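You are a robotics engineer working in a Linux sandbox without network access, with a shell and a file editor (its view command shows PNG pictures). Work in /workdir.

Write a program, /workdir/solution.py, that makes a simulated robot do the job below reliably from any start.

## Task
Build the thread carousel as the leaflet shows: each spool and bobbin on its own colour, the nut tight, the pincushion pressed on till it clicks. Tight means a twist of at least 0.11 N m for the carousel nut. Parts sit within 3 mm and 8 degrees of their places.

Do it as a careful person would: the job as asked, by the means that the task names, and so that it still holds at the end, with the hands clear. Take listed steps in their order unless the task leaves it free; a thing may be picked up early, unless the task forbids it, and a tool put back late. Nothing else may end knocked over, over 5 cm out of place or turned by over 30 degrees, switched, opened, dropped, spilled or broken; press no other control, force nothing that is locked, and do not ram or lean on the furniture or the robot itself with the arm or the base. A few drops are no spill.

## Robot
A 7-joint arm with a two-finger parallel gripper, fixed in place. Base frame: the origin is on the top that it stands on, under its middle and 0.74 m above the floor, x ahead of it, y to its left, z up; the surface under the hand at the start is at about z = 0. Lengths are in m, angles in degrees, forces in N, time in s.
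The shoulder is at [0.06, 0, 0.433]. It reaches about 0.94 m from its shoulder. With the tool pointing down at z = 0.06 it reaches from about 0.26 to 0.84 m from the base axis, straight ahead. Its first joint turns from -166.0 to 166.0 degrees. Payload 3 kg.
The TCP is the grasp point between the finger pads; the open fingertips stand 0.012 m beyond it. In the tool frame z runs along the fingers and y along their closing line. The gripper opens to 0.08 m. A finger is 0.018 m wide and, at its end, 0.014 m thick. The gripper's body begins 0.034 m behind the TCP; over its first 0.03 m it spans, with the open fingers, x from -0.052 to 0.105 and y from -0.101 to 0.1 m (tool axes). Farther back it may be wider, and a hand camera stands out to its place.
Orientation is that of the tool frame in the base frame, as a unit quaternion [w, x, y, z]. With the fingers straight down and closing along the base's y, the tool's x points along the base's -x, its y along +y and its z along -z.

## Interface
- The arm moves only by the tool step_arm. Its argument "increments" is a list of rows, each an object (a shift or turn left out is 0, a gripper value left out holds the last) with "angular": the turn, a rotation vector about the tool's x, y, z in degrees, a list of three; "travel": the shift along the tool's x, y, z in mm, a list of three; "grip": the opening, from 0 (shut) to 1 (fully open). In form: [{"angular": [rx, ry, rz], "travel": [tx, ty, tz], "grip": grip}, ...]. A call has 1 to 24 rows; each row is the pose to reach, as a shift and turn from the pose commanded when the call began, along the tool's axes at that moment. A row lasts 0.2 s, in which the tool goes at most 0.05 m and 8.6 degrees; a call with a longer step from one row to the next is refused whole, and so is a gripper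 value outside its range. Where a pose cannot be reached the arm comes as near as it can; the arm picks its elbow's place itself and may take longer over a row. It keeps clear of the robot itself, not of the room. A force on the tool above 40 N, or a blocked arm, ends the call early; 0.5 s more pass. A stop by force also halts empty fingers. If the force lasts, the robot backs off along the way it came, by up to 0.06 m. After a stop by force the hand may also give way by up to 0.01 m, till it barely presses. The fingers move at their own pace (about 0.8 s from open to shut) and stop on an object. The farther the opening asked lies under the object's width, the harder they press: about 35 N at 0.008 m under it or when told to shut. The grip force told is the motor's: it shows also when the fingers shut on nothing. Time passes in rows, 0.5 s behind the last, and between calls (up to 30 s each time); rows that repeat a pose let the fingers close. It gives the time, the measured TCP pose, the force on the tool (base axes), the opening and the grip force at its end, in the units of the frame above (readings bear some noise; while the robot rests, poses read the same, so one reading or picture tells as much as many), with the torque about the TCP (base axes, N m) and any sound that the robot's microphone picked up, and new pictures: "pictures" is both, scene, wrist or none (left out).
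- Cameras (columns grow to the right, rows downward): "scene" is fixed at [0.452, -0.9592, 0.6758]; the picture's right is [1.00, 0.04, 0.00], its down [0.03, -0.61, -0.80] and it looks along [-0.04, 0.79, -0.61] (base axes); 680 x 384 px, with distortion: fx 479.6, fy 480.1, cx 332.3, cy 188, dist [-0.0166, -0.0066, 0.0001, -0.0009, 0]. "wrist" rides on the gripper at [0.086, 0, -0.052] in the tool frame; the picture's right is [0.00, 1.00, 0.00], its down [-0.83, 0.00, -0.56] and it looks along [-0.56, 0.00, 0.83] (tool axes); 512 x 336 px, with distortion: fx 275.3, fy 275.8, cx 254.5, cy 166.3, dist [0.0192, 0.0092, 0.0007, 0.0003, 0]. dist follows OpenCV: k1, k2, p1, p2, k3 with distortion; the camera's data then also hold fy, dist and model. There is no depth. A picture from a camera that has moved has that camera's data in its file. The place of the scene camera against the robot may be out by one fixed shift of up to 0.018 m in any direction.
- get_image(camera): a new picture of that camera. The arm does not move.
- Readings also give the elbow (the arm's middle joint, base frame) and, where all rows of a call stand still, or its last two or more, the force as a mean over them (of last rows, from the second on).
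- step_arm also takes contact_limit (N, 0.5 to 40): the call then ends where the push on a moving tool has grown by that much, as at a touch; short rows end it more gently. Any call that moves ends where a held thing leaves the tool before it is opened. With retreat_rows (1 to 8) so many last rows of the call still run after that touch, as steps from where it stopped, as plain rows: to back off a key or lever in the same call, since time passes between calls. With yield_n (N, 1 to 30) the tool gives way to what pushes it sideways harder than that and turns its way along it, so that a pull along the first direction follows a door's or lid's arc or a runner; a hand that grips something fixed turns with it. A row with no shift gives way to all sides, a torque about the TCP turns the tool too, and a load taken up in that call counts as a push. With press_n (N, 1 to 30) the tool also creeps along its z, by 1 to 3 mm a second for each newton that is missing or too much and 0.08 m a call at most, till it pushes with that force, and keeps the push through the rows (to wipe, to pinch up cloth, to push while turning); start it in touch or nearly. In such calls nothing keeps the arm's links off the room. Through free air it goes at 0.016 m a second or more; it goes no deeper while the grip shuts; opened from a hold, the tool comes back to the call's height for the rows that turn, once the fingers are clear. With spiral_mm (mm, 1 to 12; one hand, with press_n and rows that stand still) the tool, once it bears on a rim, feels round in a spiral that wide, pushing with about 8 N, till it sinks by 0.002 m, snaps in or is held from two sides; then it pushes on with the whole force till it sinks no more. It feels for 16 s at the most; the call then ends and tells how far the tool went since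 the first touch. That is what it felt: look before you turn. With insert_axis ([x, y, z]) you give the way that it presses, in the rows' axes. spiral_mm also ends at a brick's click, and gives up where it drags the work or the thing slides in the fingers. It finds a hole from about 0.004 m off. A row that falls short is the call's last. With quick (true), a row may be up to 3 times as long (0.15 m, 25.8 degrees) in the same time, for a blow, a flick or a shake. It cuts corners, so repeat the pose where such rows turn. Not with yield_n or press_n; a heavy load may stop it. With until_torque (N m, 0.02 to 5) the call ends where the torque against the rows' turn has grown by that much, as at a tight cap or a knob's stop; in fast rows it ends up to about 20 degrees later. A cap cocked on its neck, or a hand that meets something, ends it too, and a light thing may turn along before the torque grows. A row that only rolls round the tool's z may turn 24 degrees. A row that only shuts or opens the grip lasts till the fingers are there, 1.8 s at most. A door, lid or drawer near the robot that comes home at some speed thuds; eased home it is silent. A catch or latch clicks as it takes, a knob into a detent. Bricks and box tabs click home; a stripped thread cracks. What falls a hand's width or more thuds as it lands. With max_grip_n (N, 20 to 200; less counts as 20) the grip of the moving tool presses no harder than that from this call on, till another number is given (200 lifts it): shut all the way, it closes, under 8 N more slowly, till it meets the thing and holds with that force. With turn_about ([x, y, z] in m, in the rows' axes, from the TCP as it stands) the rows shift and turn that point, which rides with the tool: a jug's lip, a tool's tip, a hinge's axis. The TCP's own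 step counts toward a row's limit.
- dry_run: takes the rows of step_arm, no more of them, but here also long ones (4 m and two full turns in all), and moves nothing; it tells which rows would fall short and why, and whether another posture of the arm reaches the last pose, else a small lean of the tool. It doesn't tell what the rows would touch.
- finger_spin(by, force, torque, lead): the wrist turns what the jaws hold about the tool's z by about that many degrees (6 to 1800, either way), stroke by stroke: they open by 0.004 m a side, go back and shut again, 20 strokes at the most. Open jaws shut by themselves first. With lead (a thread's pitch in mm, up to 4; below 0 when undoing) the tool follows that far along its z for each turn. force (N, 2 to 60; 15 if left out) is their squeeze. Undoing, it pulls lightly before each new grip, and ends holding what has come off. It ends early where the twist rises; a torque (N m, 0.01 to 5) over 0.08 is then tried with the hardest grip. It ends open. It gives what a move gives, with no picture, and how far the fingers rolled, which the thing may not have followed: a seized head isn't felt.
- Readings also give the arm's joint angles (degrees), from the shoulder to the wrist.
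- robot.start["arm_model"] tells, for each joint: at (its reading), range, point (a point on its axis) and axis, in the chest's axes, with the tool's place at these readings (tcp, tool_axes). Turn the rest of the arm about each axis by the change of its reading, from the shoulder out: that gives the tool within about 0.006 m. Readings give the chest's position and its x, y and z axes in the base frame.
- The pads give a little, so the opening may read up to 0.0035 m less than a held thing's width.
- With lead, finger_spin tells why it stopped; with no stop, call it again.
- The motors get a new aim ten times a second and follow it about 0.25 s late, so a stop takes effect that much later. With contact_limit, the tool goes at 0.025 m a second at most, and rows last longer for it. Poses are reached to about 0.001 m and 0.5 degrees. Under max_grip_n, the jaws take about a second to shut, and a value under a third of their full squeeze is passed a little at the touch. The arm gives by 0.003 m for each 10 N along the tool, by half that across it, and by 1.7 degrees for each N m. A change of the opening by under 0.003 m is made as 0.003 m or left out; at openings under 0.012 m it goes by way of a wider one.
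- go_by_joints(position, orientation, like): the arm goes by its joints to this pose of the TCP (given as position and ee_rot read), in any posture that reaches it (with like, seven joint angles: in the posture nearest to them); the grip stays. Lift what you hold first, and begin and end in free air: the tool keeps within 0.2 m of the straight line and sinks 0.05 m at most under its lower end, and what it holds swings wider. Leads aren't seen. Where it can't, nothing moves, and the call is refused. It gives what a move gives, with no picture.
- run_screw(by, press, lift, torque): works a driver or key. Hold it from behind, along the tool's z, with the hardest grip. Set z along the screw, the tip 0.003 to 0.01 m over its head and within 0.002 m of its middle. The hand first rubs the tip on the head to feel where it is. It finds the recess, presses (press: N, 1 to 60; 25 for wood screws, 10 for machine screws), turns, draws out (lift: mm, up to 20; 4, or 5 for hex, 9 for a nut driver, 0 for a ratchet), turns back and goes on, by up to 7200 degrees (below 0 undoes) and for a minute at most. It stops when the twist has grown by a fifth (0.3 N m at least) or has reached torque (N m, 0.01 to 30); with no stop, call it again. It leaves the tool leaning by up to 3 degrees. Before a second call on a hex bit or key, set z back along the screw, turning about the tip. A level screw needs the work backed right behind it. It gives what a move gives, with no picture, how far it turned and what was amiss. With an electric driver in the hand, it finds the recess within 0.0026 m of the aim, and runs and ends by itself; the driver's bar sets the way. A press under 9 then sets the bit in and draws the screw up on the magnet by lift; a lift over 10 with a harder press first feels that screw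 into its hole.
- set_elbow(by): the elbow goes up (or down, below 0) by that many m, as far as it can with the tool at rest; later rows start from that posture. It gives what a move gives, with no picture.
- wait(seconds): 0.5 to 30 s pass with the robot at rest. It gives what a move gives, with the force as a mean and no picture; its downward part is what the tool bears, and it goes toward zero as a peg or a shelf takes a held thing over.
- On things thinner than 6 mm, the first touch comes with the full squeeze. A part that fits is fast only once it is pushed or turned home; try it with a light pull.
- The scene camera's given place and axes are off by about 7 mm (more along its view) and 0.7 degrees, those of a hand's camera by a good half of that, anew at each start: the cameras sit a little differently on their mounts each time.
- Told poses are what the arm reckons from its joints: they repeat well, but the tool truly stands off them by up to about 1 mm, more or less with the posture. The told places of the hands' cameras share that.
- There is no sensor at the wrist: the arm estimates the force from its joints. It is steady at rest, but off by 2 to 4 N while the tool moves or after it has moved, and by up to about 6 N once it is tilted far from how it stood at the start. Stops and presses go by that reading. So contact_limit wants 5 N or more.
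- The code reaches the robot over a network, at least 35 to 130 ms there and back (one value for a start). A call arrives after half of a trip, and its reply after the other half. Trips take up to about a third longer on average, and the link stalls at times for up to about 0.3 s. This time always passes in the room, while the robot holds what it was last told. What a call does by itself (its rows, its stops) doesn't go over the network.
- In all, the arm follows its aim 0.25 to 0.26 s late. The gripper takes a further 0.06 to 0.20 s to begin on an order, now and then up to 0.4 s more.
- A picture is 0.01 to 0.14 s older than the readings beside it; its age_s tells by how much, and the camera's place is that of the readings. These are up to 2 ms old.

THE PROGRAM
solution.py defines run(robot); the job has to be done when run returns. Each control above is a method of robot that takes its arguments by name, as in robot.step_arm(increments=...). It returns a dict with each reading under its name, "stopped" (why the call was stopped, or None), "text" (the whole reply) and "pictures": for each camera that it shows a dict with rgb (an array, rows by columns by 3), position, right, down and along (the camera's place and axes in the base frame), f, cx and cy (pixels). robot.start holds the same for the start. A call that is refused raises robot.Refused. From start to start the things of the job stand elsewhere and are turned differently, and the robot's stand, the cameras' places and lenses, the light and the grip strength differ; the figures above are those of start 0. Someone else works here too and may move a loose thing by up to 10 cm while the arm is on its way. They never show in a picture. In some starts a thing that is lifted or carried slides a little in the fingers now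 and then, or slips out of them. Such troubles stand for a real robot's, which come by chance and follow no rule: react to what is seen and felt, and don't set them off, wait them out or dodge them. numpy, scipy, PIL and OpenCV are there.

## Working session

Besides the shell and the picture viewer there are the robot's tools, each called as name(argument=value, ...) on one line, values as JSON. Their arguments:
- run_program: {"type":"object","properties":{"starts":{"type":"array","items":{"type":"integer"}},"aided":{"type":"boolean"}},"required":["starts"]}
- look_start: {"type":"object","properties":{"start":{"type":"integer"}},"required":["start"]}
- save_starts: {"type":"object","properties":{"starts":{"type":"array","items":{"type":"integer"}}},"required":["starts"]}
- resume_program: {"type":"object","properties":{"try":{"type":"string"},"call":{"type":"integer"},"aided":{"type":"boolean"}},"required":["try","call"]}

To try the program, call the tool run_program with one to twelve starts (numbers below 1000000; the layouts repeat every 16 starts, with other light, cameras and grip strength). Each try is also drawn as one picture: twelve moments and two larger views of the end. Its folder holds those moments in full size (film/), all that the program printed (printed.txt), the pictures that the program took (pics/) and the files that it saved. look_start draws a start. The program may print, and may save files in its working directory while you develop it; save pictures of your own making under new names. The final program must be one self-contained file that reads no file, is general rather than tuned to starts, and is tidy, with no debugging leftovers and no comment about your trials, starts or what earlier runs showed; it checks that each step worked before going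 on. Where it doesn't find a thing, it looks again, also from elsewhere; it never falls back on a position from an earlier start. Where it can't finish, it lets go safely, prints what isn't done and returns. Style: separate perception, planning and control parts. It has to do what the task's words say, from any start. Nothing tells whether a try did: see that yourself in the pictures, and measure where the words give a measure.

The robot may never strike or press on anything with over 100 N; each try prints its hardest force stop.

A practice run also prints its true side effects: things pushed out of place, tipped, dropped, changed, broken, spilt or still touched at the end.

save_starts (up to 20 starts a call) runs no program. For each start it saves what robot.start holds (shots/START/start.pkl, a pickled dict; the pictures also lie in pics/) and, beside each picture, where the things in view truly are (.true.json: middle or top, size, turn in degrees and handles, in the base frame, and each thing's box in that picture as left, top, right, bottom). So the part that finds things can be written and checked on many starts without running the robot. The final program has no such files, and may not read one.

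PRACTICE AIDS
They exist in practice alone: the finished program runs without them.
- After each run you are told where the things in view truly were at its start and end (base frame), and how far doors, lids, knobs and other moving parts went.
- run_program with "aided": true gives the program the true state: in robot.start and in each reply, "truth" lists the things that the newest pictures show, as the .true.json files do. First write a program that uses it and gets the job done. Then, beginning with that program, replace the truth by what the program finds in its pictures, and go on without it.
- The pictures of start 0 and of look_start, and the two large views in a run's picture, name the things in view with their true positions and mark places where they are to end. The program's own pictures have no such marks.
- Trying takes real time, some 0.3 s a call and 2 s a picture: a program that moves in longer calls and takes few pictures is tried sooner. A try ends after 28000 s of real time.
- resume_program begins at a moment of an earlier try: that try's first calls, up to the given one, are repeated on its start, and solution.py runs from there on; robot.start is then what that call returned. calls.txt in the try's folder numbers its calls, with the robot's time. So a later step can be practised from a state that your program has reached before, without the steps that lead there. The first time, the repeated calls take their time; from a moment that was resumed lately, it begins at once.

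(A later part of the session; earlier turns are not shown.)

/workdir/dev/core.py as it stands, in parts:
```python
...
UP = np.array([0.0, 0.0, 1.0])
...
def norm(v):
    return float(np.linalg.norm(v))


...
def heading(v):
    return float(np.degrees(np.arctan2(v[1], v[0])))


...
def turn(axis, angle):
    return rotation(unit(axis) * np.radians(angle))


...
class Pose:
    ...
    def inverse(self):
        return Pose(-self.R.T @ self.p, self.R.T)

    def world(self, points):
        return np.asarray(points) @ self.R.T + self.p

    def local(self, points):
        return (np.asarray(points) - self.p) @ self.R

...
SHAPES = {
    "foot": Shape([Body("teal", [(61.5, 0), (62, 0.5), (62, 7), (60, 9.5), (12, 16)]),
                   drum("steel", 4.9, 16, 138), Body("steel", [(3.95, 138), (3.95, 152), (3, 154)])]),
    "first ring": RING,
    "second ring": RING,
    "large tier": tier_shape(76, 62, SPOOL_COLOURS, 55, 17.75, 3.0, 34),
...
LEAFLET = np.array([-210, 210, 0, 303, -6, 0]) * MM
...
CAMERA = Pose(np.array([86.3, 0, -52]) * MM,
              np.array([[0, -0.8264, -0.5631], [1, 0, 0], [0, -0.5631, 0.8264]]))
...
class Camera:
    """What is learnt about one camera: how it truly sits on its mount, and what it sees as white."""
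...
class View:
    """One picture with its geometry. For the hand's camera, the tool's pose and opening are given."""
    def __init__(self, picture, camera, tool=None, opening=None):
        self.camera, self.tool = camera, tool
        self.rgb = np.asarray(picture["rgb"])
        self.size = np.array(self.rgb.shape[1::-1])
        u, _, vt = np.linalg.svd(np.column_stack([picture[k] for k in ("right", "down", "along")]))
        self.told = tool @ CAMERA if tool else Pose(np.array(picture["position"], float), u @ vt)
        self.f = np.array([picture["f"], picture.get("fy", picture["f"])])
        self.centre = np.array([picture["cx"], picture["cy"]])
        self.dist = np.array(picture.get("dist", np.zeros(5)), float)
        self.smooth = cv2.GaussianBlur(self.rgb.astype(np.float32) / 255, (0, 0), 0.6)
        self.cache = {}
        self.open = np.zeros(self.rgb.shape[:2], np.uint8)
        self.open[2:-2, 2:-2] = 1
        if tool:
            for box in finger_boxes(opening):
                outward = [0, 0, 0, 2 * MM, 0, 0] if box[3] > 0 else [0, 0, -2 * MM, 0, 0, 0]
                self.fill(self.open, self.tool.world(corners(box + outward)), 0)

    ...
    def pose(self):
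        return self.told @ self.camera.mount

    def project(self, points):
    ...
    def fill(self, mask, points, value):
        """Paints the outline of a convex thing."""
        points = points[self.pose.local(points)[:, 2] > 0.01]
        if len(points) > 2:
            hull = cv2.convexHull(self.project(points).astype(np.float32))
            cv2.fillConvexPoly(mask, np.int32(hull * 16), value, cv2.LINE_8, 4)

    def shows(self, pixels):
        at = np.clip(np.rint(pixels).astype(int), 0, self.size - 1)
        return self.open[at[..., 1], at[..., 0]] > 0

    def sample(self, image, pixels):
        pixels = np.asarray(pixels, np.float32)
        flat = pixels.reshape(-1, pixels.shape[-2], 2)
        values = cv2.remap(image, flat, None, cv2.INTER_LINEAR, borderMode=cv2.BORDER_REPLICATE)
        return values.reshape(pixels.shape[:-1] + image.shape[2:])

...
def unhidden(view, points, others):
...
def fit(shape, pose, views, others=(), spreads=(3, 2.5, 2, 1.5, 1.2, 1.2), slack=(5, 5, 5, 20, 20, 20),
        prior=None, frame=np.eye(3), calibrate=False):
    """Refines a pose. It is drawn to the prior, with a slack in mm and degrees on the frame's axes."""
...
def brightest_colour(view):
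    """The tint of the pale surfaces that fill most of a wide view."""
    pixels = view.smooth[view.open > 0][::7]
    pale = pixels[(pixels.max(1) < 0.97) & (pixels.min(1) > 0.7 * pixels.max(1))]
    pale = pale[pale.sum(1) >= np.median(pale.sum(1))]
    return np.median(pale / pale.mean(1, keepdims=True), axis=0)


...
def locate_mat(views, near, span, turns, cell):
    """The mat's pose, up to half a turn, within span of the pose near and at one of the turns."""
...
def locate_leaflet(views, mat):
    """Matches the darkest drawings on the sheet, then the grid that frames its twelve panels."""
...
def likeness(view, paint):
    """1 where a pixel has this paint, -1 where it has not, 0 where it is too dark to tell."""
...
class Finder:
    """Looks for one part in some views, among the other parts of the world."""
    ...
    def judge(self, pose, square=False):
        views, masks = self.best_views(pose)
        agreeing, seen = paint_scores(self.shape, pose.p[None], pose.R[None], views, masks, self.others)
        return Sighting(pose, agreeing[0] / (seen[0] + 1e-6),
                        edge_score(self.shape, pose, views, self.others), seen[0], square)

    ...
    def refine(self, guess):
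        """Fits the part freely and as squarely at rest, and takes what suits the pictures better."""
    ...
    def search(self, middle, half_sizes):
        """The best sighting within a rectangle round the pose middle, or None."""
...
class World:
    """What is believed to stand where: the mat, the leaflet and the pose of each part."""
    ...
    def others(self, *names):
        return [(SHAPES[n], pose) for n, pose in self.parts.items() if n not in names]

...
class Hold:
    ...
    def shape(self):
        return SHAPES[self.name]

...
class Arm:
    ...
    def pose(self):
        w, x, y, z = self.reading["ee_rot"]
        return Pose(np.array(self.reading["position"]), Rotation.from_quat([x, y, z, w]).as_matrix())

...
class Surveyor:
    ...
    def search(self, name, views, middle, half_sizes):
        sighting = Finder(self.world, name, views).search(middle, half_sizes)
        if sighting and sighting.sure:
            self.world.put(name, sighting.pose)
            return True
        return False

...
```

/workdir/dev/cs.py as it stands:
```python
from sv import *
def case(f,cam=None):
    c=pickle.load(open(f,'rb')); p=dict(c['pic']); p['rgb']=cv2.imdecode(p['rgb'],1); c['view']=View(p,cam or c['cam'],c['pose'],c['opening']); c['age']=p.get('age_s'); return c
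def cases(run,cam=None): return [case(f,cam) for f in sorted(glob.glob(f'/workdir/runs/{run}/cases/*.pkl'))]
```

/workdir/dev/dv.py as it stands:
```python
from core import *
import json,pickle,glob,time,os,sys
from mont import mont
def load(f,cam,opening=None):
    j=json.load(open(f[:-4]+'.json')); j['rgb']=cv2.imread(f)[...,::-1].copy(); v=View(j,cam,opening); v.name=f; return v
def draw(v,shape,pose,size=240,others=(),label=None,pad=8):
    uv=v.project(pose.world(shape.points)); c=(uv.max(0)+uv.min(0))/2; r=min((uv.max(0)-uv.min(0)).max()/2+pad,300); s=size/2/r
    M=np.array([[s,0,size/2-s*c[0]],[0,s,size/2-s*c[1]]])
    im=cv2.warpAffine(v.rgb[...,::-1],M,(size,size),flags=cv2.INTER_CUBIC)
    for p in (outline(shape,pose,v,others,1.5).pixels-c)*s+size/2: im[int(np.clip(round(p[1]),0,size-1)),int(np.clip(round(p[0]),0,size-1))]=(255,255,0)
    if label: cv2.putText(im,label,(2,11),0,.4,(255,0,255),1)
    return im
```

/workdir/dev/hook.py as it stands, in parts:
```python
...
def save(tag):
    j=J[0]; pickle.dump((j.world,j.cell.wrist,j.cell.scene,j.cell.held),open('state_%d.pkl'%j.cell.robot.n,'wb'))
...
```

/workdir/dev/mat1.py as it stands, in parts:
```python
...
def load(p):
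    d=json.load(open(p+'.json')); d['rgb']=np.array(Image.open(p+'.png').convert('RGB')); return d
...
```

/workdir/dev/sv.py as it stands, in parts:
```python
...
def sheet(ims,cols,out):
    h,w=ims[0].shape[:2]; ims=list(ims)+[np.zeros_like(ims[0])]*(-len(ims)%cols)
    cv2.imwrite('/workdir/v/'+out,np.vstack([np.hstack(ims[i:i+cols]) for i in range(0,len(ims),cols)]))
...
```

save_starts(starts=[1080,1081,1082,1083,1084,1085,1086,1087,1088,1089,1090,1091,1092,1093,1094,1095,48,51])

```text
shots/1080: start.pkl, pics/000_scene.true.json, pics/000_wrist.true.json
shots/1081: start.pkl, pics/000_scene.true.json, pics/000_wrist.true.json
shots/1082: start.pkl, pics/000_scene.true.json, pics/000_wrist.true.json
shots/1083: start.pkl, pics/000_scene.true.json, pics/000_wrist.true.json
shots/1084: start.pkl, pics/000_scene.true.json, pics/000_wrist.true.json
shots/1085: start.pkl, pics/000_scene.true.json, pics/000_wrist.true.json
shots/1086: start.pkl, pics/000_scene.true.json, pics/000_wrist.true.json
shots/1087: start.pkl, pics/000_scene.true.json, pics/000_wrist.true.json
shots/1088: start.pkl, pics/000_scene.true.json, pics/000_wrist.true.json
shots/1089: start.pkl, pics/000_scene.true.json, pics/000_wrist.true.json
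shots/1090: start.pkl, pics/000_scene.true.json, pics/000_wrist.true.json
shots/1091: start.pkl, pics/000_scene.true.json, pics/000_wrist.true.json
shots/1092: start.pkl, pics/000_scene.true.json, pics/000_wrist.true.json
shots/1093: start.pkl, pics/000_scene.true.json, pics/000_wrist.true.json
shots/1094: start.pkl, pics/000_scene.true.json, pics/000_wrist.true.json
shots/1095: start.pkl, pics/000_scene.true.json, pics/000_wrist.true.json
shots/48: start.pkl, pics/000_scene.true.json, pics/000_wrist.true.json
shots/51: start.pkl, pics/000_scene.true.json, pics/000_wrist.true.json
```

View /workdir/runs/022_start48/film.png

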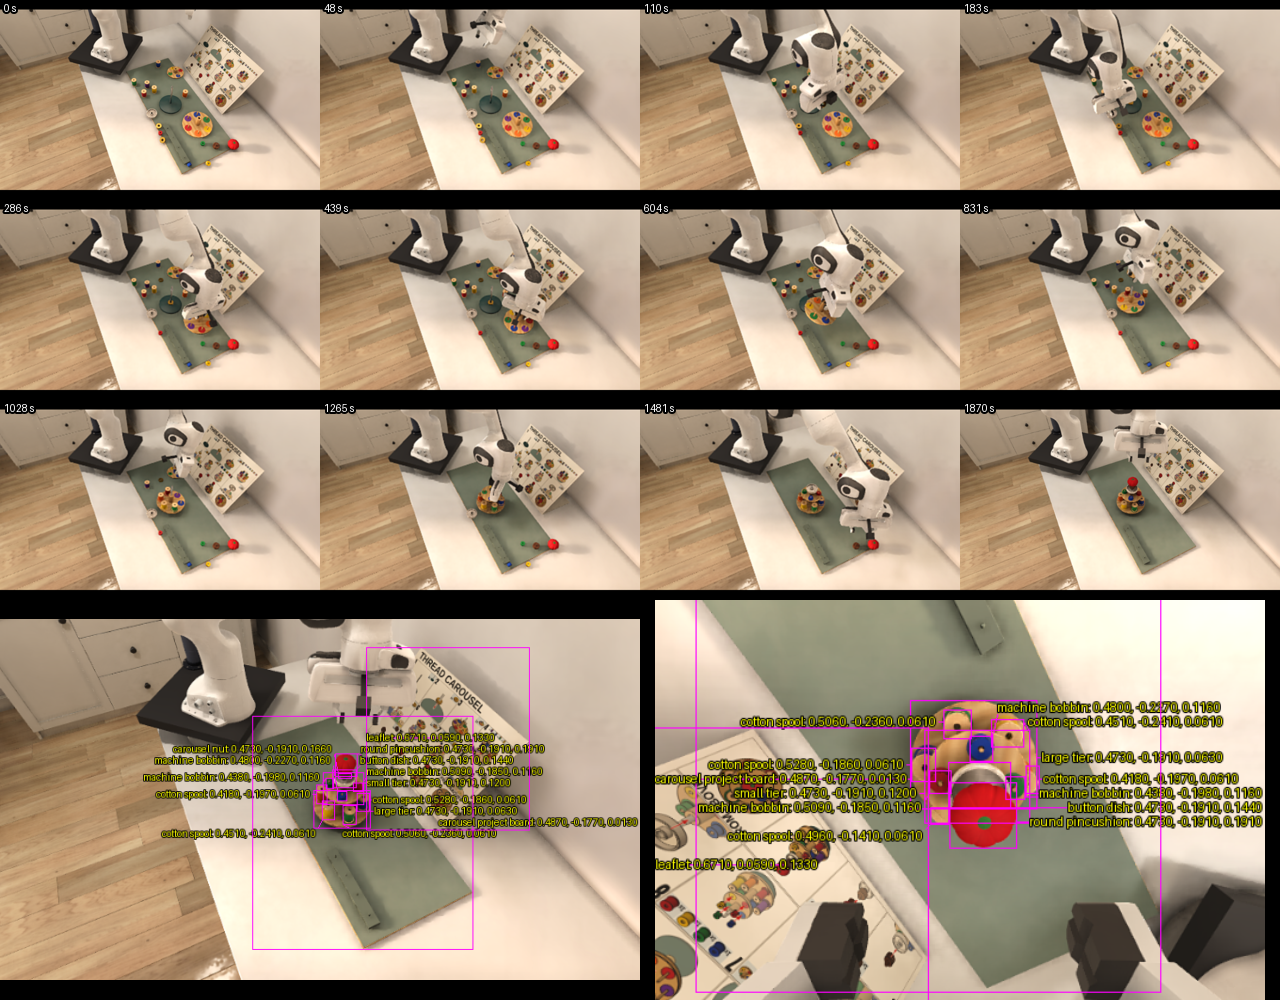

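```bash
cd /workdir/dev; cat > mats.py <<'EOF'
import sys,json,pickle,os,numpy as np,cv2
from core import *
from multiprocessing import Pool
def one(s):
    st=pickle.load(open(f'/workdir/shots/{s}/start.pkl','rb')); cam=Camera(); v=View(st['pictures']['scene'],cam); cam.white=brightest_colour(v)
    m=locate_mat([v],Pose(np.array([0.4,0,0])),0.6,np.arange(-90,90,3),0.01)
    if m is None: return s,None
    if m.local(v.pose.p)[1]>0: m=m@Pose(np.zeros(3),turn(UP,180))
    l=locate_leaflet([v],m)
    return s,np.array([*m.p[:2]*1e3,heading(m.R[:,0]),*m.local(l.p)[:2]*1e3,*cam.white*100])
if __name__=='__main__':
    S=sorted(map(int,os.listdir('/workdir/shots')),key=lambda s:(s%16,s))
    R=dict(Pool(2).map(one,S))
    for k in range(16):
        g=[s for s in S if s%16==k]; med=np.median([R[s] for s in g if R[s] is not None],axis=0)
        print(k,med[:5].round(),'spread',np.max([np.abs(R[s]-med)[:5] for s in g if R[s] is not None],axis=0).round())
        for s in g:
            if R[s] is None or (np.abs(R[s]-med)[:5]>[40,40,5,30,30]).any(): print('   BAD',s,R[s] is not None and R[s].round())
    W=np.array([r[5:] for r in R.values() if r is not None]); print(W.min(0),W.max(0))
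EOF
export OMP_NUM_THREADS=1 OPENBLAS_NUM_THREADS=1; time python3 mats.py
python3 - <<'EOF'
from PIL import Image
import numpy as np,os
S=sorted(map(int,os.listdir('/workdir/shots')))
ims={s:Image.open(f'/workdir/shots/{s}/pics/000_wrist.png').convert('RGB') for s in S}
st={s:np.array(ims[s]).reshape(-1,3).astype(float) for s in S}
key={'bright':lambda s:st[s].mean(),'dark':lambda s:-st[s].mean(),'warm':lambda s:st[s][:,0].mean()/st[s][:,2].mean(),'cold':lambda s:-st[s][:,0].mean()/st[s][:,2].mean(),'green':lambda s:st[s][:,1].mean()/st[s][:,[0,2]].mean()}
M=Image.new('RGB',(4*320,5*210))
for i,(k,f) in enumerate(key.items()):
    top=sorted(S,key=f)[::-1][:4]; print(k,top)
    for j,s in enumerate(top): M.paste(ims[s].resize((320,210)),(j*320,i*210))
M.save('/workdir/v/a.png')
EOF
```

```text
0 [ 478. -163.  -45.  -38.  206.] spread [14. 21.  0.  7. 14.]
1 [560. 180.   3.  42. 183.] spread [30. 20.  3.  8.  9.]
2 [ 478. -163.  -45.  -20.  204.] spread [21. 14.  0. 14.  4.]
3 [ 478. -240.  -45.  -67.  212.] spread [ 316. 1128.   15.   65.   67.]
   BAD 51 [162. 888. -30.  -2. 144. 110. 100.  90.]
4 [ 457. -271.  -45.   -2.  214.] spread [749. 728.  60.  23.   8.]
   BAD 1092 [1206.  457. -105.   21.  223.  111.   98.   91.]
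5 [510. 230.   0.  62. 203.] spread [10. 20.  0.  7. 10.]
6 [ 450.  280.    0. -100.  188.] spread [ 30.  30. 180. 153.  39.]
   BAD 1046 [440. 280. 180.  54. 149. 105.  99.  96.]
   BAD 1062 [450. 280. 180. -57. 167. 108.  99.  92.]
7 [450. 270.   0.   2. 213.] spread [20. 20.  0. 11.  7.]
8 [535. 260.   0. -48. 202.] spread [35. 23.  3. 12. 12.]
9 [483. 124.   3. -15. 210.] spread [21. 16.  3. 16. 18.]
10 [460. 270.   0. -15. 187.] spread [ 40.  30. 180.  36.  38.]
   BAD 1050 [460. 290. 180. -51. 149. 107. 100.  93.]
11 [280. 340. -90.  21. 206.] spread [13. 60.  3. 97.  7.]
   BAD 11 [290. 400. -90.  33. 198. 108.  98.  93.]
   BAD 1035 [280. 340. -90. -76. 210. 107. 100.  93.]
12 [470. 260.   0.  -8. 204.] spread [20. 20.  0. 15.  5.]
13 [500. 230.   0.   8. 196.] spread [20. 30.  0.  5.  6.]
14 [480. 290.   0. -55. 194.] spread [80. 10.  0. 77.  8.]
   BAD 1022 [ 560.  300.    0. -132.  194.  111.   99.   90.]
15 [450. 270.   0. -82. 216.] spread [10. 20.  0.  7. 16.]
[96.16018677 97.68145752 86.36103058] [115.75528717 101.88596344 102.04579926]
bright [15, 1033, 5, 1028]
dark [6, 1071, 1052, 1063]
warm [1014, 1091, 13, 1016]
cold [1051, 1083, 1054, 1064]
green [1094, 1020, 48, 1051]
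real	0m28.662s
user	0m48.827s
sys	0m3.619s
```

View /workdir/v/a.png

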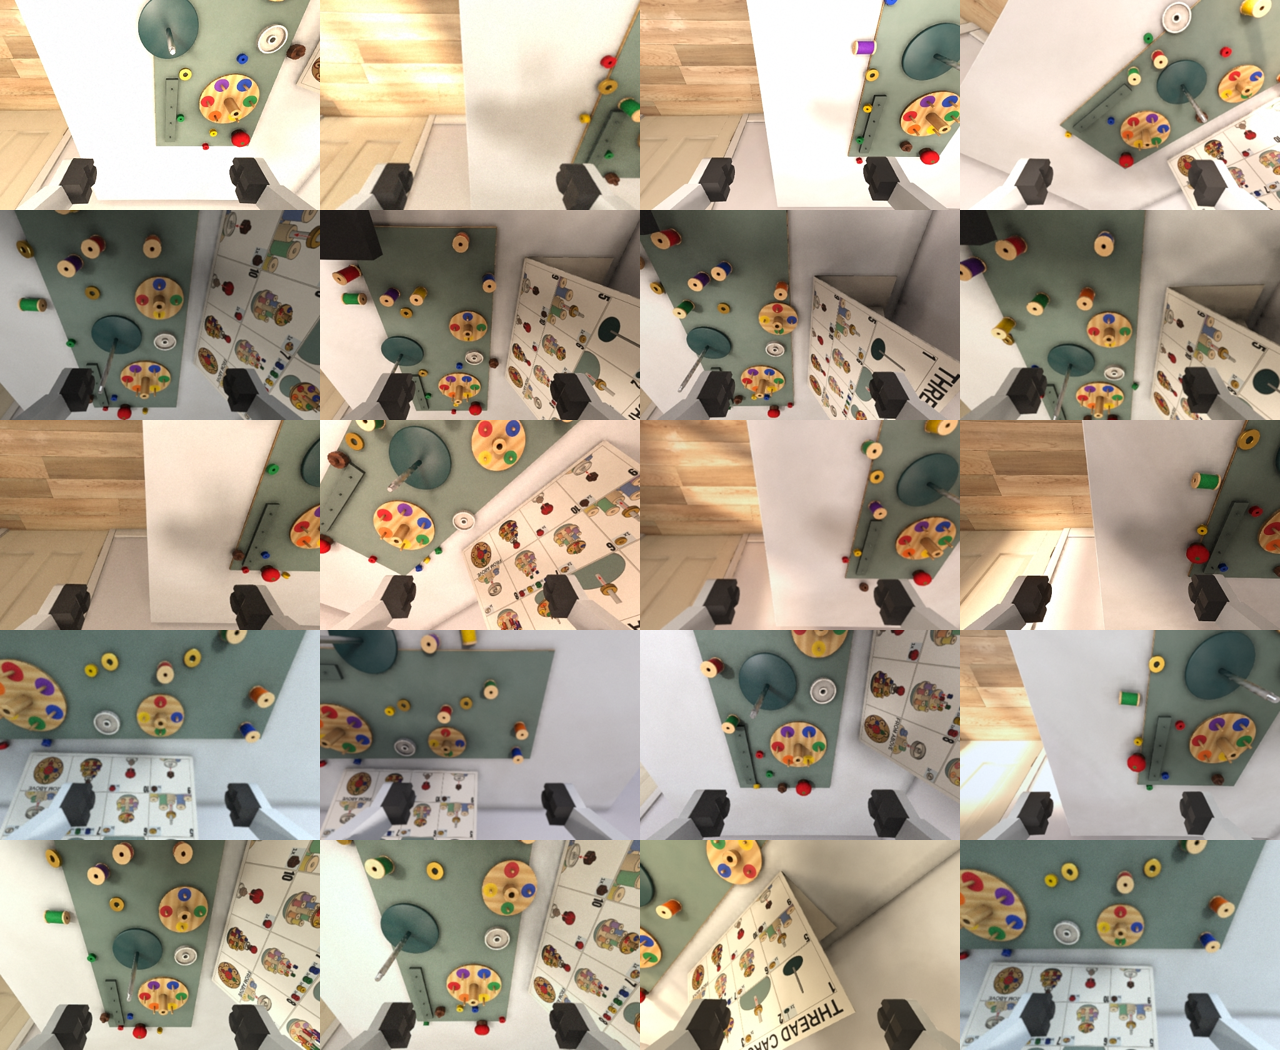

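```bash
cd /workdir/runs/022_start48; ls pics | grep png | sed 's/_wrist.png//' | tr '\n' ' ' | cut -c1-900; cd /workdir; cat mont.py | head -20; cat dev/sv.py | head -60; cat dev/det.py
```

```text
000_scene.png 000 002 005 008 010 013 015 018 020 023 025 028 030 035 038 041 043 046 048 053 056 066 072 075 079 082 090 092 099 1002 1004 1007 1009 1012 1014 1017 1019 1022 1024 1027 1029 1031 1043 1045 1047 104 109 111 115 118 127 134 136 141 143 148 150 152 154 156 159 161 163 165 167 170 172 176 182 184 188 191 193 195 197 202 204 208 210 212 215 217 219 221 223 225 227 229 232 236 241 244 248 250 255 257 259 261 263 265 267 269 272 274 276 278 282 288 290 294 296 301 303 305 307 309 311 313 315 317 320 322 324 328 333 335 340 342 346 348 350 352 354 356 359 361 363 365 367 369 373 379 381 385 387 391 393 395 397 400 402 404 406 408 410 412 414 418 424 426 430 432 436 438 440 442 444 447 449 451 453 455 457 459 463 469 471 475 477 481 483 485 487 489 491 493 496 498 500 505 507 513 515 517 521 525 527 534 536 543 545 549 552 557 559 567 569 577 579 581 584 589 591 599 602 608 610 61
import cv2,numpy as np,sys
def mont(ims,cols,out):
    h=max(i.shape[0] for i in ims);w=max(i.shape[1] for i in ims)
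    ims=[cv2.copyMakeBorder(i,0,h-i.shape[0],0,w-i.shape[1],0) for i in ims]
    while len(ims)%cols: ims.append(np.zeros((h,w,3),np.uint8))
    cv2.imwrite(out,np.vstack([np.hstack(ims[k:k+cols]) for k in range(0,len(ims),cols)]))
if __name__=='__main__':
    out,cols,sc=sys.argv[1],int(sys.argv[2]),float(sys.argv[3])
    ims=[]
    for f in sys.argv[4:]:
        im=cv2.resize(cv2.imread(f),None,fx=sc,fy=sc,interpolation=cv2.INTER_CUBIC if sc>1 else cv2.INTER_AREA)
        cv2.putText(im,f.split('/')[-1][:-4],(3,14),0,.5,(255,0,255),1); ims.append(im)
    mont(ims,cols,out)
from dv import *
STARTS=[0,17,18,19,20,21,22,23,24,25,26,11,28,29,30,31]
def survey(s):
    V,W,T=pickle.load(open(f'/workdir/data/s{s}.pkl','rb'))
    for v in V: v.smooth=cv2.GaussianBlur(v.rgb.astype(np.float32)/255,(0,0),0.6)
    if W.mat.local([0,0,0])[1]>0:
        W.mat=W.mat@Pose(np.zeros(3),turn(UP,180)); W.leaflet=locate_leaflet(V,W.mat)
    return V,W,T
def sheet(ims,cols,out):
    h,w=ims[0].shape[:2]; ims=list(ims)+[np.zeros_like(ims[0])]*(-len(ims)%cols)
    cv2.imwrite('/workdir/v/'+out,np.vstack([np.hstack(ims[i:i+cols]) for i in range(0,len(ims),cols)]))
def named(T):
    o={}; it={'cotton spool':iter('green red purple yellow blue orange'.split()),'machine bobbin':iter('blue red green yellow'.split()),'bearing ring':iter(['first','second'])}
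    for t in T:
        n=t['name']
        if n in it: n=next(it[n])+' '+n.split()[1]
        n={'carousel foot':'foot','button dish':'dish','carousel nut':'nut','round pincushion':'pincushion'}.get(n,n)
        if n in SHAPES: o[n]=t
    return o
from sv import *
from multiprocessing import Pool
ORDER=['large tier','foot','small tier','pincushion','dish']+[c+' spool' for c in SPOOL_COLOURS]+['nut','red bobbin','green bobbin','blue bobbin','yellow bobbin','first ring','second ring']
def one(s):
    V,W,T=survey(s); N=named(T); W.parts={}; out=[]; t=time.time(); S={}
    for n in ORDER:
        f=Finder(W,n,V).search(W.mat,(.47,.27)); S[n]=f
        if f is None: out.append(n+' NONE'); continue
        W.parts[n]=f.pose
        kind=n.split()[-1]; c=[np.array(t['centre']) for k,t in N.items() if (k==n or (kind=='ring' or s==31) and k.split()[-1]==kind)]
        e=min([norm(x-f.pose.p) for x in c])*1e3 if c else -1
        if e>(2 if f.square else 3.5) or not f.sure or f.edges<.6 or (n=='nut' and not f.square): out.append('%s e%.1f tilt%.1f p%.2f e%.2f s%.1f'%(n,e,angle_between(f.pose.axis,UP),f.paint,f.edges,f.seen))
    pickle.dump((W,S),open(f'/workdir/data/d{s}.pkl','wb'))
    return '%d %.0fs '%(s,time.time()-t)+' | '.join(out)
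if __name__=='__main__':
    cv2.setNumThreads(1)
    with Pool(2) as p:
        for r in p.imap(one,[int(a) for a in sys.argv[1:]] or STARTS): print(r)
```

```bash
cd /workdir/runs/022_start48/pics; python3 /workdir/mont.py /workdir/v/a.png 4 0.62 {013,035,038,143,148,150,152,154,156,159,161,163}_wrist.png
```

```text
(no output)
```

View /workdir/v/a.png

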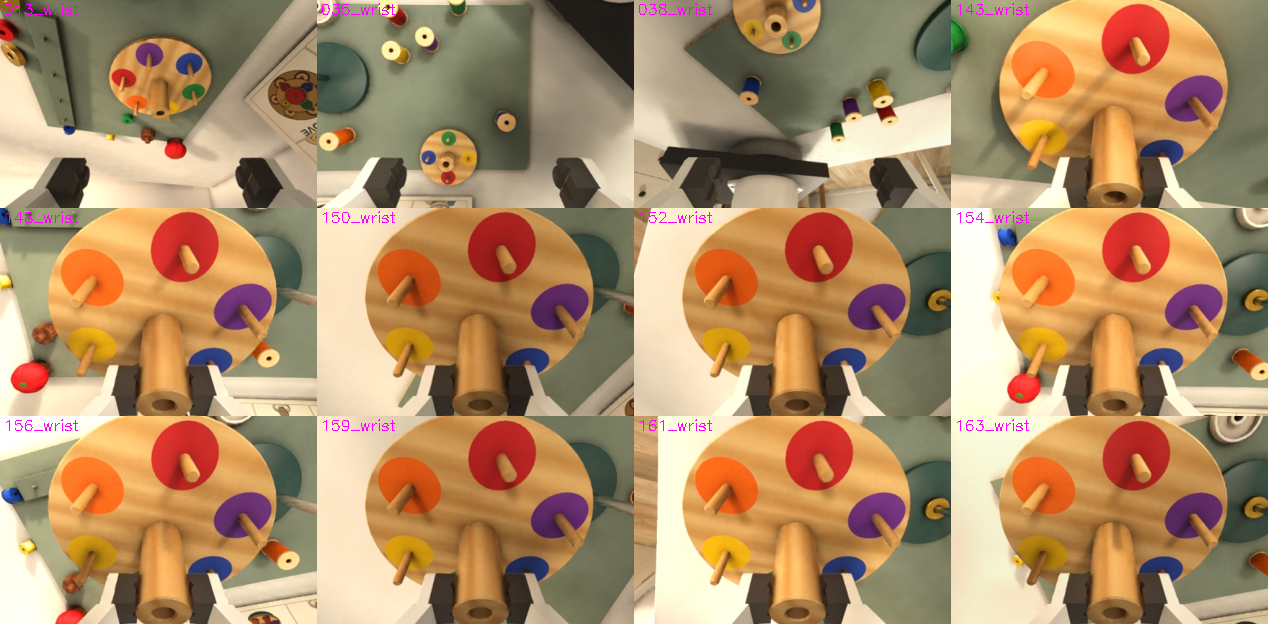

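```bash
cd /workdir/dev; cat > mover.py <<'EOF'
import sys,glob,pickle,numpy as np
from core import *
for run in sys.argv[1:]:
    prev=None; out=[]
    first=None
    for f in sorted(glob.glob(run+'/cases/*.pkl')):
        c=pickle.load(open(f,'rb'))
        if not c['truth']: continue
        T=[(t['name'],np.array(t['centre']),t['yaw']) for t in c['truth']]
        if prev is None:
            s=int(run.split('start')[-1].strip('/'))%16
            import json
            J=json.load(open(f'/workdir/shots/{s}/pics/000_scene.true.json'))['things']
            known=[[t['name'],np.array(t['centre']),0] for t in J]; prev=1
        for n,p,y in T:
            same=[k for k in known if k[0]==n]
            d=[norm(k[1]-p) for k in same]
            if not d or min(d)>0.004:
                near=norm(c['pose'].p-p)
                if d and near>0.09 and p[2]<0.05: out.append('#%d %s at %s d%.0f hand %.0f'%(c['n'],n,(p*1e3).round(),1e3*min(d),1e3*near))
                known.append([n,p,0])
    print(run,*out,sep='\n   ')
EOF
python3 mover.py ../runs/01[3-9]_* ../runs/02[01]_* 2>&1 | cut -c1-120 | head -70
```

```text
../runs/013_start0
   #56 bearing ring at [ 472. -191.   28.] d146 hand 155
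   #198 cotton spool at [ 599. -319.   29.] d55 hand 108
../runs/013_start24
   #75 bearing ring at [525. 252.  28.] d121 hand 155
   #158 cotton spool at [256. 375.  22.] d58 hand 110
../runs/014_start0
   #56 bearing ring at [ 472. -191.   28.] d142 hand 155
../runs/014_start24
   #74 bearing ring at [525. 252.  28.] d121 hand 155
   #104 machine bobbin at [264. 364.  14.] d36 hand 558
../runs/015_start0
   #468 bearing ring at [ 472. -191.   28.] d70 hand 321
../runs/016_start0
../runs/017_start0
../runs/018_start0
../runs/019_start0
../runs/020_start34
   #62 machine bobbin at [362. -25.  14.] d39 hand 392
   #87 bearing ring at [ 469. -182.   28.] d141 hand 155
   #570 carousel nut at [414.  -5.  23.] d54 hand 111
   #592 carousel nut at [ 605. -312.   23.] d55 hand 108
../runs/020_start43
   #66 bearing ring at [304. 548.  12.] d32 hand 378
   #85 machine bobbin at [436. 166.   6.] d5 hand 400
   #114 bearing ring at [196. 379.  27.] d57 hand 156
../runs/021_start33
   #57 bearing ring at [560. 161.  28.] d140 hand 155
../runs/021_start38
   #60 bearing ring at [460. 253.  28.] d126 hand 155
   #115 machine bobbin at [276. 299.  14.] d39 hand 396
../runs/021_start42
   #58 bearing ring at [460. 253.  28.] d141 hand 155
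../runs/021_start45
   #57 bearing ring at [510. 203.  28.] d117 hand 155
   #424 machine bobbin at [348. 294.  14.] d41 hand 108
```

```bash
cd /workdir/dev; cat dv.py | head -30; cat one.py; cat > col.py <<'EOF'
# within-run spread of the mat's tint against the run's white, and the paints under both whites
from sv import *
import glob
def matcol(v,W):
    x,y=np.meshgrid(np.arange(-.34,.34,.004),np.arange(-.14,.14,.004)); P=W.mat.world(np.column_stack([x.ravel(),y.ravel(),np.full(x.size,.008)]))
    ok=unhidden(v,P,W.others()+[(LEAFLET,W.leaflet)]); px=v.project(P); ok&=v.shows(px)
    if ok.sum()<30: return None
    c=v.sample(v.smooth,px[ok][None])[0]; c=c[c.max(1)<.97]
    return np.median(c/c.mean(1,keepdims=True),axis=0),np.median(c.mean(1))
if __name__=='__main__':
  for run in sorted(glob.glob('../runs/02[01]_*'))+['../runs/014_start0','../runs/014_start24']:
    R=[]
    for f in sorted(glob.glob(run+'/cases/*.pkl'))[14::3]:
        c=pickle.load(open(f,'rb')); p=dict(c['pic']); p['rgb']=cv2.imdecode(p['rgb'],1); v=View(p,c['cam'],c['pose'],c['opening'])
        if c['held']: v.fill(v.open,(v.tool@c['held'].pose).world(1.05*c['held'].shape.points),0)
        m=matcol(v,c['world'])
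        if m: R.append([*(m[0]/c['cam'].white),m[1]])
    R=np.array(R); print(run[8:],c['cam'].white.round(3),'mat/white',np.median(R,0).round(3),'5%',np.percentile(R,3,0).round(3),'95%',np.percentile(R,97,0).round(3))
EOF
python3 col.py
```

```text
from core import *
import json,pickle,glob,time,os,sys
from mont import mont
def load(f,cam,opening=None):
    j=json.load(open(f[:-4]+'.json')); j['rgb']=cv2.imread(f)[...,::-1].copy(); v=View(j,cam,opening); v.name=f; return v
def draw(v,shape,pose,size=240,others=(),label=None,pad=8):
    uv=v.project(pose.world(shape.points)); c=(uv.max(0)+uv.min(0))/2; r=min((uv.max(0)-uv.min(0)).max()/2+pad,300); s=size/2/r
    M=np.array([[s,0,size/2-s*c[0]],[0,s,size/2-s*c[1]]])
    im=cv2.warpAffine(v.rgb[...,::-1],M,(size,size),flags=cv2.INTER_CUBIC)
    for p in (outline(shape,pose,v,others,1.5).pixels-c)*s+size/2: im[int(np.clip(round(p[1]),0,size-1)),int(np.clip(round(p[0]),0,size-1))]=(255,255,0)
    if label: cv2.putText(im,label,(2,11),0,.4,(255,0,255),1)
    return im
from cs import *
# one.py run:call:name ... draws the believed pose, and a refit
ims=[]
for a in sys.argv[1:]:
    run,n,name=a.split(':'); c=case(f'/workdir/runs/{run}/cases/{int(n):04d}.pkl'); W=c['world']; v=c['view']
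    held=c['held'] is not None and c['held'].name==name
    p=c['pose']@c['held'].pose if held else W.parts[name]
    f=Finder(W,name,[v],aloft=held or name in W.built); s=f.judge(p); q=f.fitted(p,(1.5,1.5,1.5,3,3,10),rough=1.5*MM); t=f.judge(q)
    print(a,c['stack'][3:7],'p%.2f e%.2f s%.1f'%(s.paint,s.edges,s.seen),'-> p%.2f e%.2f'%(t.paint,t.edges),((q.p-p.p)*1e3).round(1))
    ims+=[cv2.resize(v.rgb[...,::-1],(384,252)),cv2.resize(draw(v,SHAPES[name],p,252,pad=25),(384,252))]
sheet(ims,4 if len(ims)>2 else 2,'a.png')
020_start34 [1.09  1.006 0.905] mat/white [0.965 1.067 0.968 0.452] 5% [0.956 1.064 0.959 0.339] 95% [0.971 1.071 0.976 0.521]
020_start43 [1.068 1.003 0.928] mat/white [0.963 1.064 0.974 0.445] 5% [0.959 1.062 0.962 0.338] 95% [0.968 1.07  0.981 0.533]
021_start33 [1.051 0.998 0.951] mat/white [0.951 1.067 0.983 0.44 ] 5% [0.946 1.064 0.978 0.316] 95% [0.955 1.072 0.988 0.52 ]
021_start38 [1.027 0.993 0.98 ] mat/white [0.956 1.066 0.979 0.379] 5% [0.944 1.06  0.962 0.269] 95% [0.97  1.069 0.993 0.5  ]
021_start42 [1.064 1.006 0.927] mat/white [0.965 1.059 0.979 0.49 ] 5% [0.958 1.056 0.963 0.331] 95% [0.974 1.066 0.987 0.552]
021_start45 [1.071 0.992 0.932] mat/white [0.964 1.063 0.979 0.486] 5% [0.959 1.061 0.97  0.36 ] 95% [0.968 1.068 0.985 0.566]
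014_start0 [1.081 0.987 0.932] mat/white [0.956 1.062 0.985 0.479] 5% [0.95  1.06  0.966 0.322] 95% [0.973 1.067 0.996 0.568]
014_start24 [1.099 1.005 0.894] mat/white [0.967 1.068 0.965 0.412] 5% [0.961 1.064 0.953 0.311] 95% [0.973 1.073 0.977 0.506]
```

```bash
cd /workdir/dev; cat > rep.py <<'EOF'
"""views of an unhooked run"""
from sv import *
from col import matcol
def rview(run,n,cam,opening=0.08):
    f=f'/workdir/runs/{run}/pics/{n:03d}_wrist'; j=json.load(open(f+'.json')); j['rgb']=cv2.imread(f+'.png')[...,::-1].copy()
    u,_,vt=np.linalg.svd(np.column_stack([j[k] for k in ('right','down','along')]))
    return View(j,cam,Pose(np.array(j['position']),u@vt)@CAMERA.inverse(),opening)
if __name__=='__main__':
    run='022_start48'; cam=Camera(); V=[rview(run,n,cam) for n in (2,5)]; cam.white=np.mean([brightest_colour(v) for v in V],axis=0); print(cam.white,[brightest_colour(v) for v in V])
    W=World(); W.mat=Pose(np.array([.487,-.177,0]),turn(UP,-45)); W.mat=locate_mat(V,W.mat,.05,np.arange(-2,2.1,1),.003); W.leaflet=locate_leaflet(V,W.mat)
    W.parts={'foot':Pose(np.array([.472,-.191,.085])),'large tier':Pose(np.array([.639,-.265,.039]),turn(UP,-45))}
    V+=[rview(run,n,cam) for n in (8,10,13,15,18,20,23,25,28,30,35,38)]
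    W.parts['large tier']=Finder(W,'large tier',V).search(W.mat,(.47,.27)).pose
    W.parts['large tier']=fit(SHAPES['large tier'],W.parts['large tier'],V[:8],spreads=(8,6,5,4,3,2,2,1.5,1.2),calibrate=True); print(cam.mount.p)
    for v in V[::2]:
        m=matcol(v,W); s=Finder(W,'foot',[v],aloft=True).judge(W.parts['foot']); print((m[0]/cam.white).round(3),m[1],'p%.2f e%.2f s%.1f'%(s.paint,s.edges,s.seen))
    v=rview(run,143,cam,.025); tier=Finder(W,'large tier',[v],aloft=True).refine(W.parts['large tier']).pose; hold=v.tool.inverse()@tier; print(hold.p)
    del W.parts['large tier']; ims=[]
    for n in (148,150,152,154,156,159):
        v=rview(run,n,cam,.025); v.fill(v.open,(v.tool@hold).world(1.05*SHAPES['large tier'].points),0)
        f=Finder(W,'foot',[v]); s=f.judge(W.parts['foot']); m=matcol(v,W); print(n,m and (m[0]/cam.white).round(3),'p%.2f e%.2f s%.1f'%(s.paint,s.edges,s.seen))
        ims+=[draw(v,SHAPES['foot'],W.parts['foot'],300),cv2.resize(np.repeat(((likeness(v,'teal')+1)*127*f.masks[0]).astype(np.uint8)[...,None],3,2),(300,300))]
    sheet(ims,4,'a.png')
EOF
python3 rep.py
```

```text
[1.1084954 1.023371  0.8581413] [array([1.1104567 , 1.0229374 , 0.86124325], dtype=float32), array([1.106534  , 1.0238044 , 0.85503936], dtype=float32)]
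[-0.00264007  0.00273878  0.00943859]
[0.961 1.059 0.989] 0.5141406 p0.89 e0.76 s1.0
[0.981 1.058 0.967] 0.42102563 p0.54 e0.50 s0.8
[0.984 1.061 0.959] 0.395621 p0.00 e0.00 s0.0
[0.973 1.055 0.98 ] 0.4639308 p0.69 e0.51 s0.9
[0.976 1.055 0.977] 0.49885464 p0.71 e0.64 s0.7
[0.963 1.058 0.99 ] 0.49193385 p0.82 e0.59 s1.2
[0.959 1.061 0.989] 0.48793563 p0.87 e0.54 s0.7
[ 1.93935909e-04 -1.86484714e-05  2.50465159e-02]
148 [0.963 1.057 0.992] p0.74 e0.52 s0.2
150 [0.967 1.066 0.975] p0.95 e0.56 s0.2
152 [0.969 1.063 0.977] p0.67 e0.73 s0.4
154 [0.965 1.058 0.988] p0.69 e0.53 s0.4
156 [0.971 1.057 0.981] p0.79 e0.65 s0.2
159 [0.969 1.066 0.973] p0.75 e0.52 s0.2
```

View /workdir/v/a.png

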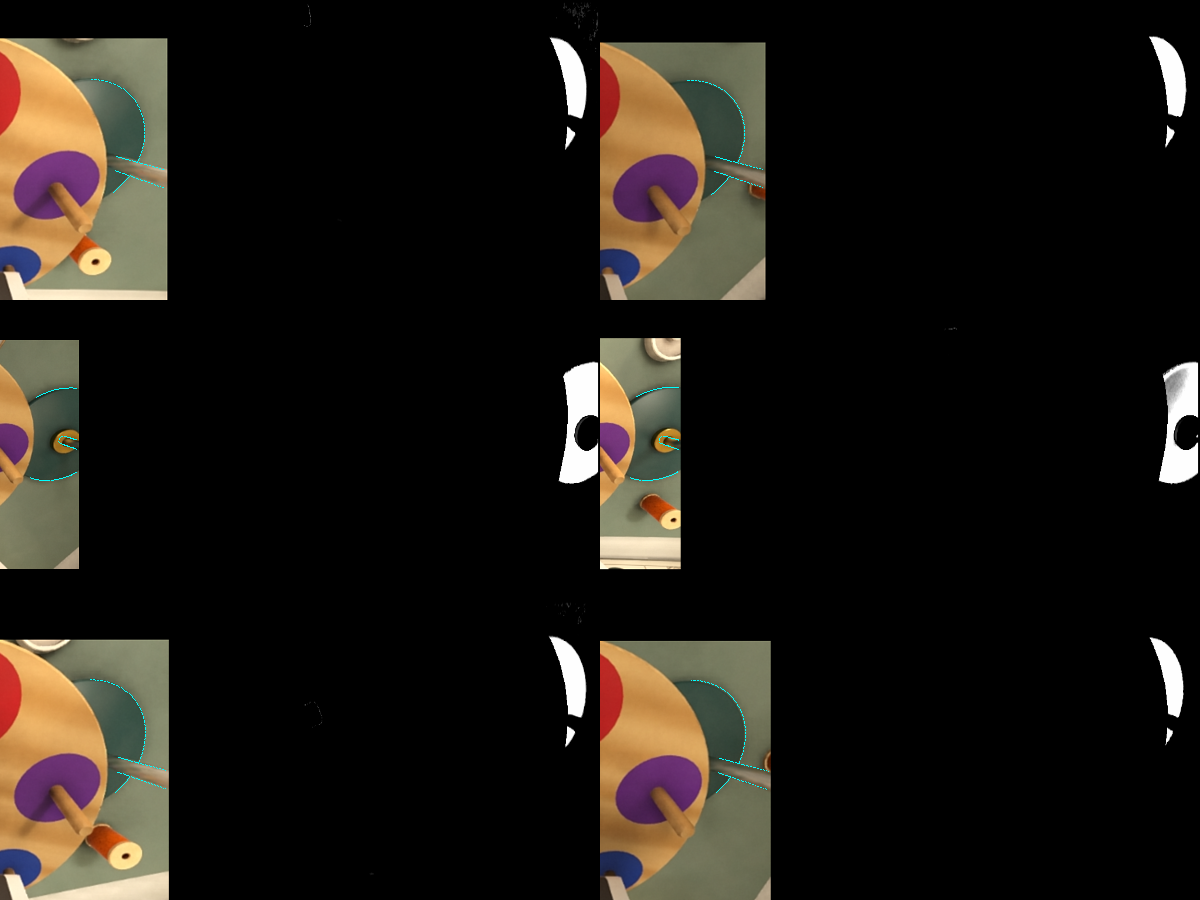

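```bash
cd /workdir/runs/022_start51/film; ls; python3 - <<'EOF'
import cv2,glob,numpy as np
F=sorted(glob.glob('*scene*') or glob.glob('*'))
ims=[]
for f in F[:12]:
    im=cv2.imread(f); c=cv2.resize(im[170:230,355:430],None,fx=2.5,fy=2.5,interpolation=cv2.INTER_CUBIC); cv2.putText(c,f[:12],(2,12),0,.45,(255,0,255),1); ims.append(c)
cv2.imwrite('/workdir/v/a.png',np.vstack([np.hstack(ims[:6]),np.hstack(ims[6:12])]))
EOF
```

```text
00_0s.png
01_5s.png
02_15s.png
03_21s.png
04_31s.png
05_36s.png
06_47s.png
07_52s.png
08_63s.png
09_69s.png
10_81s.png
11_84s.png
```

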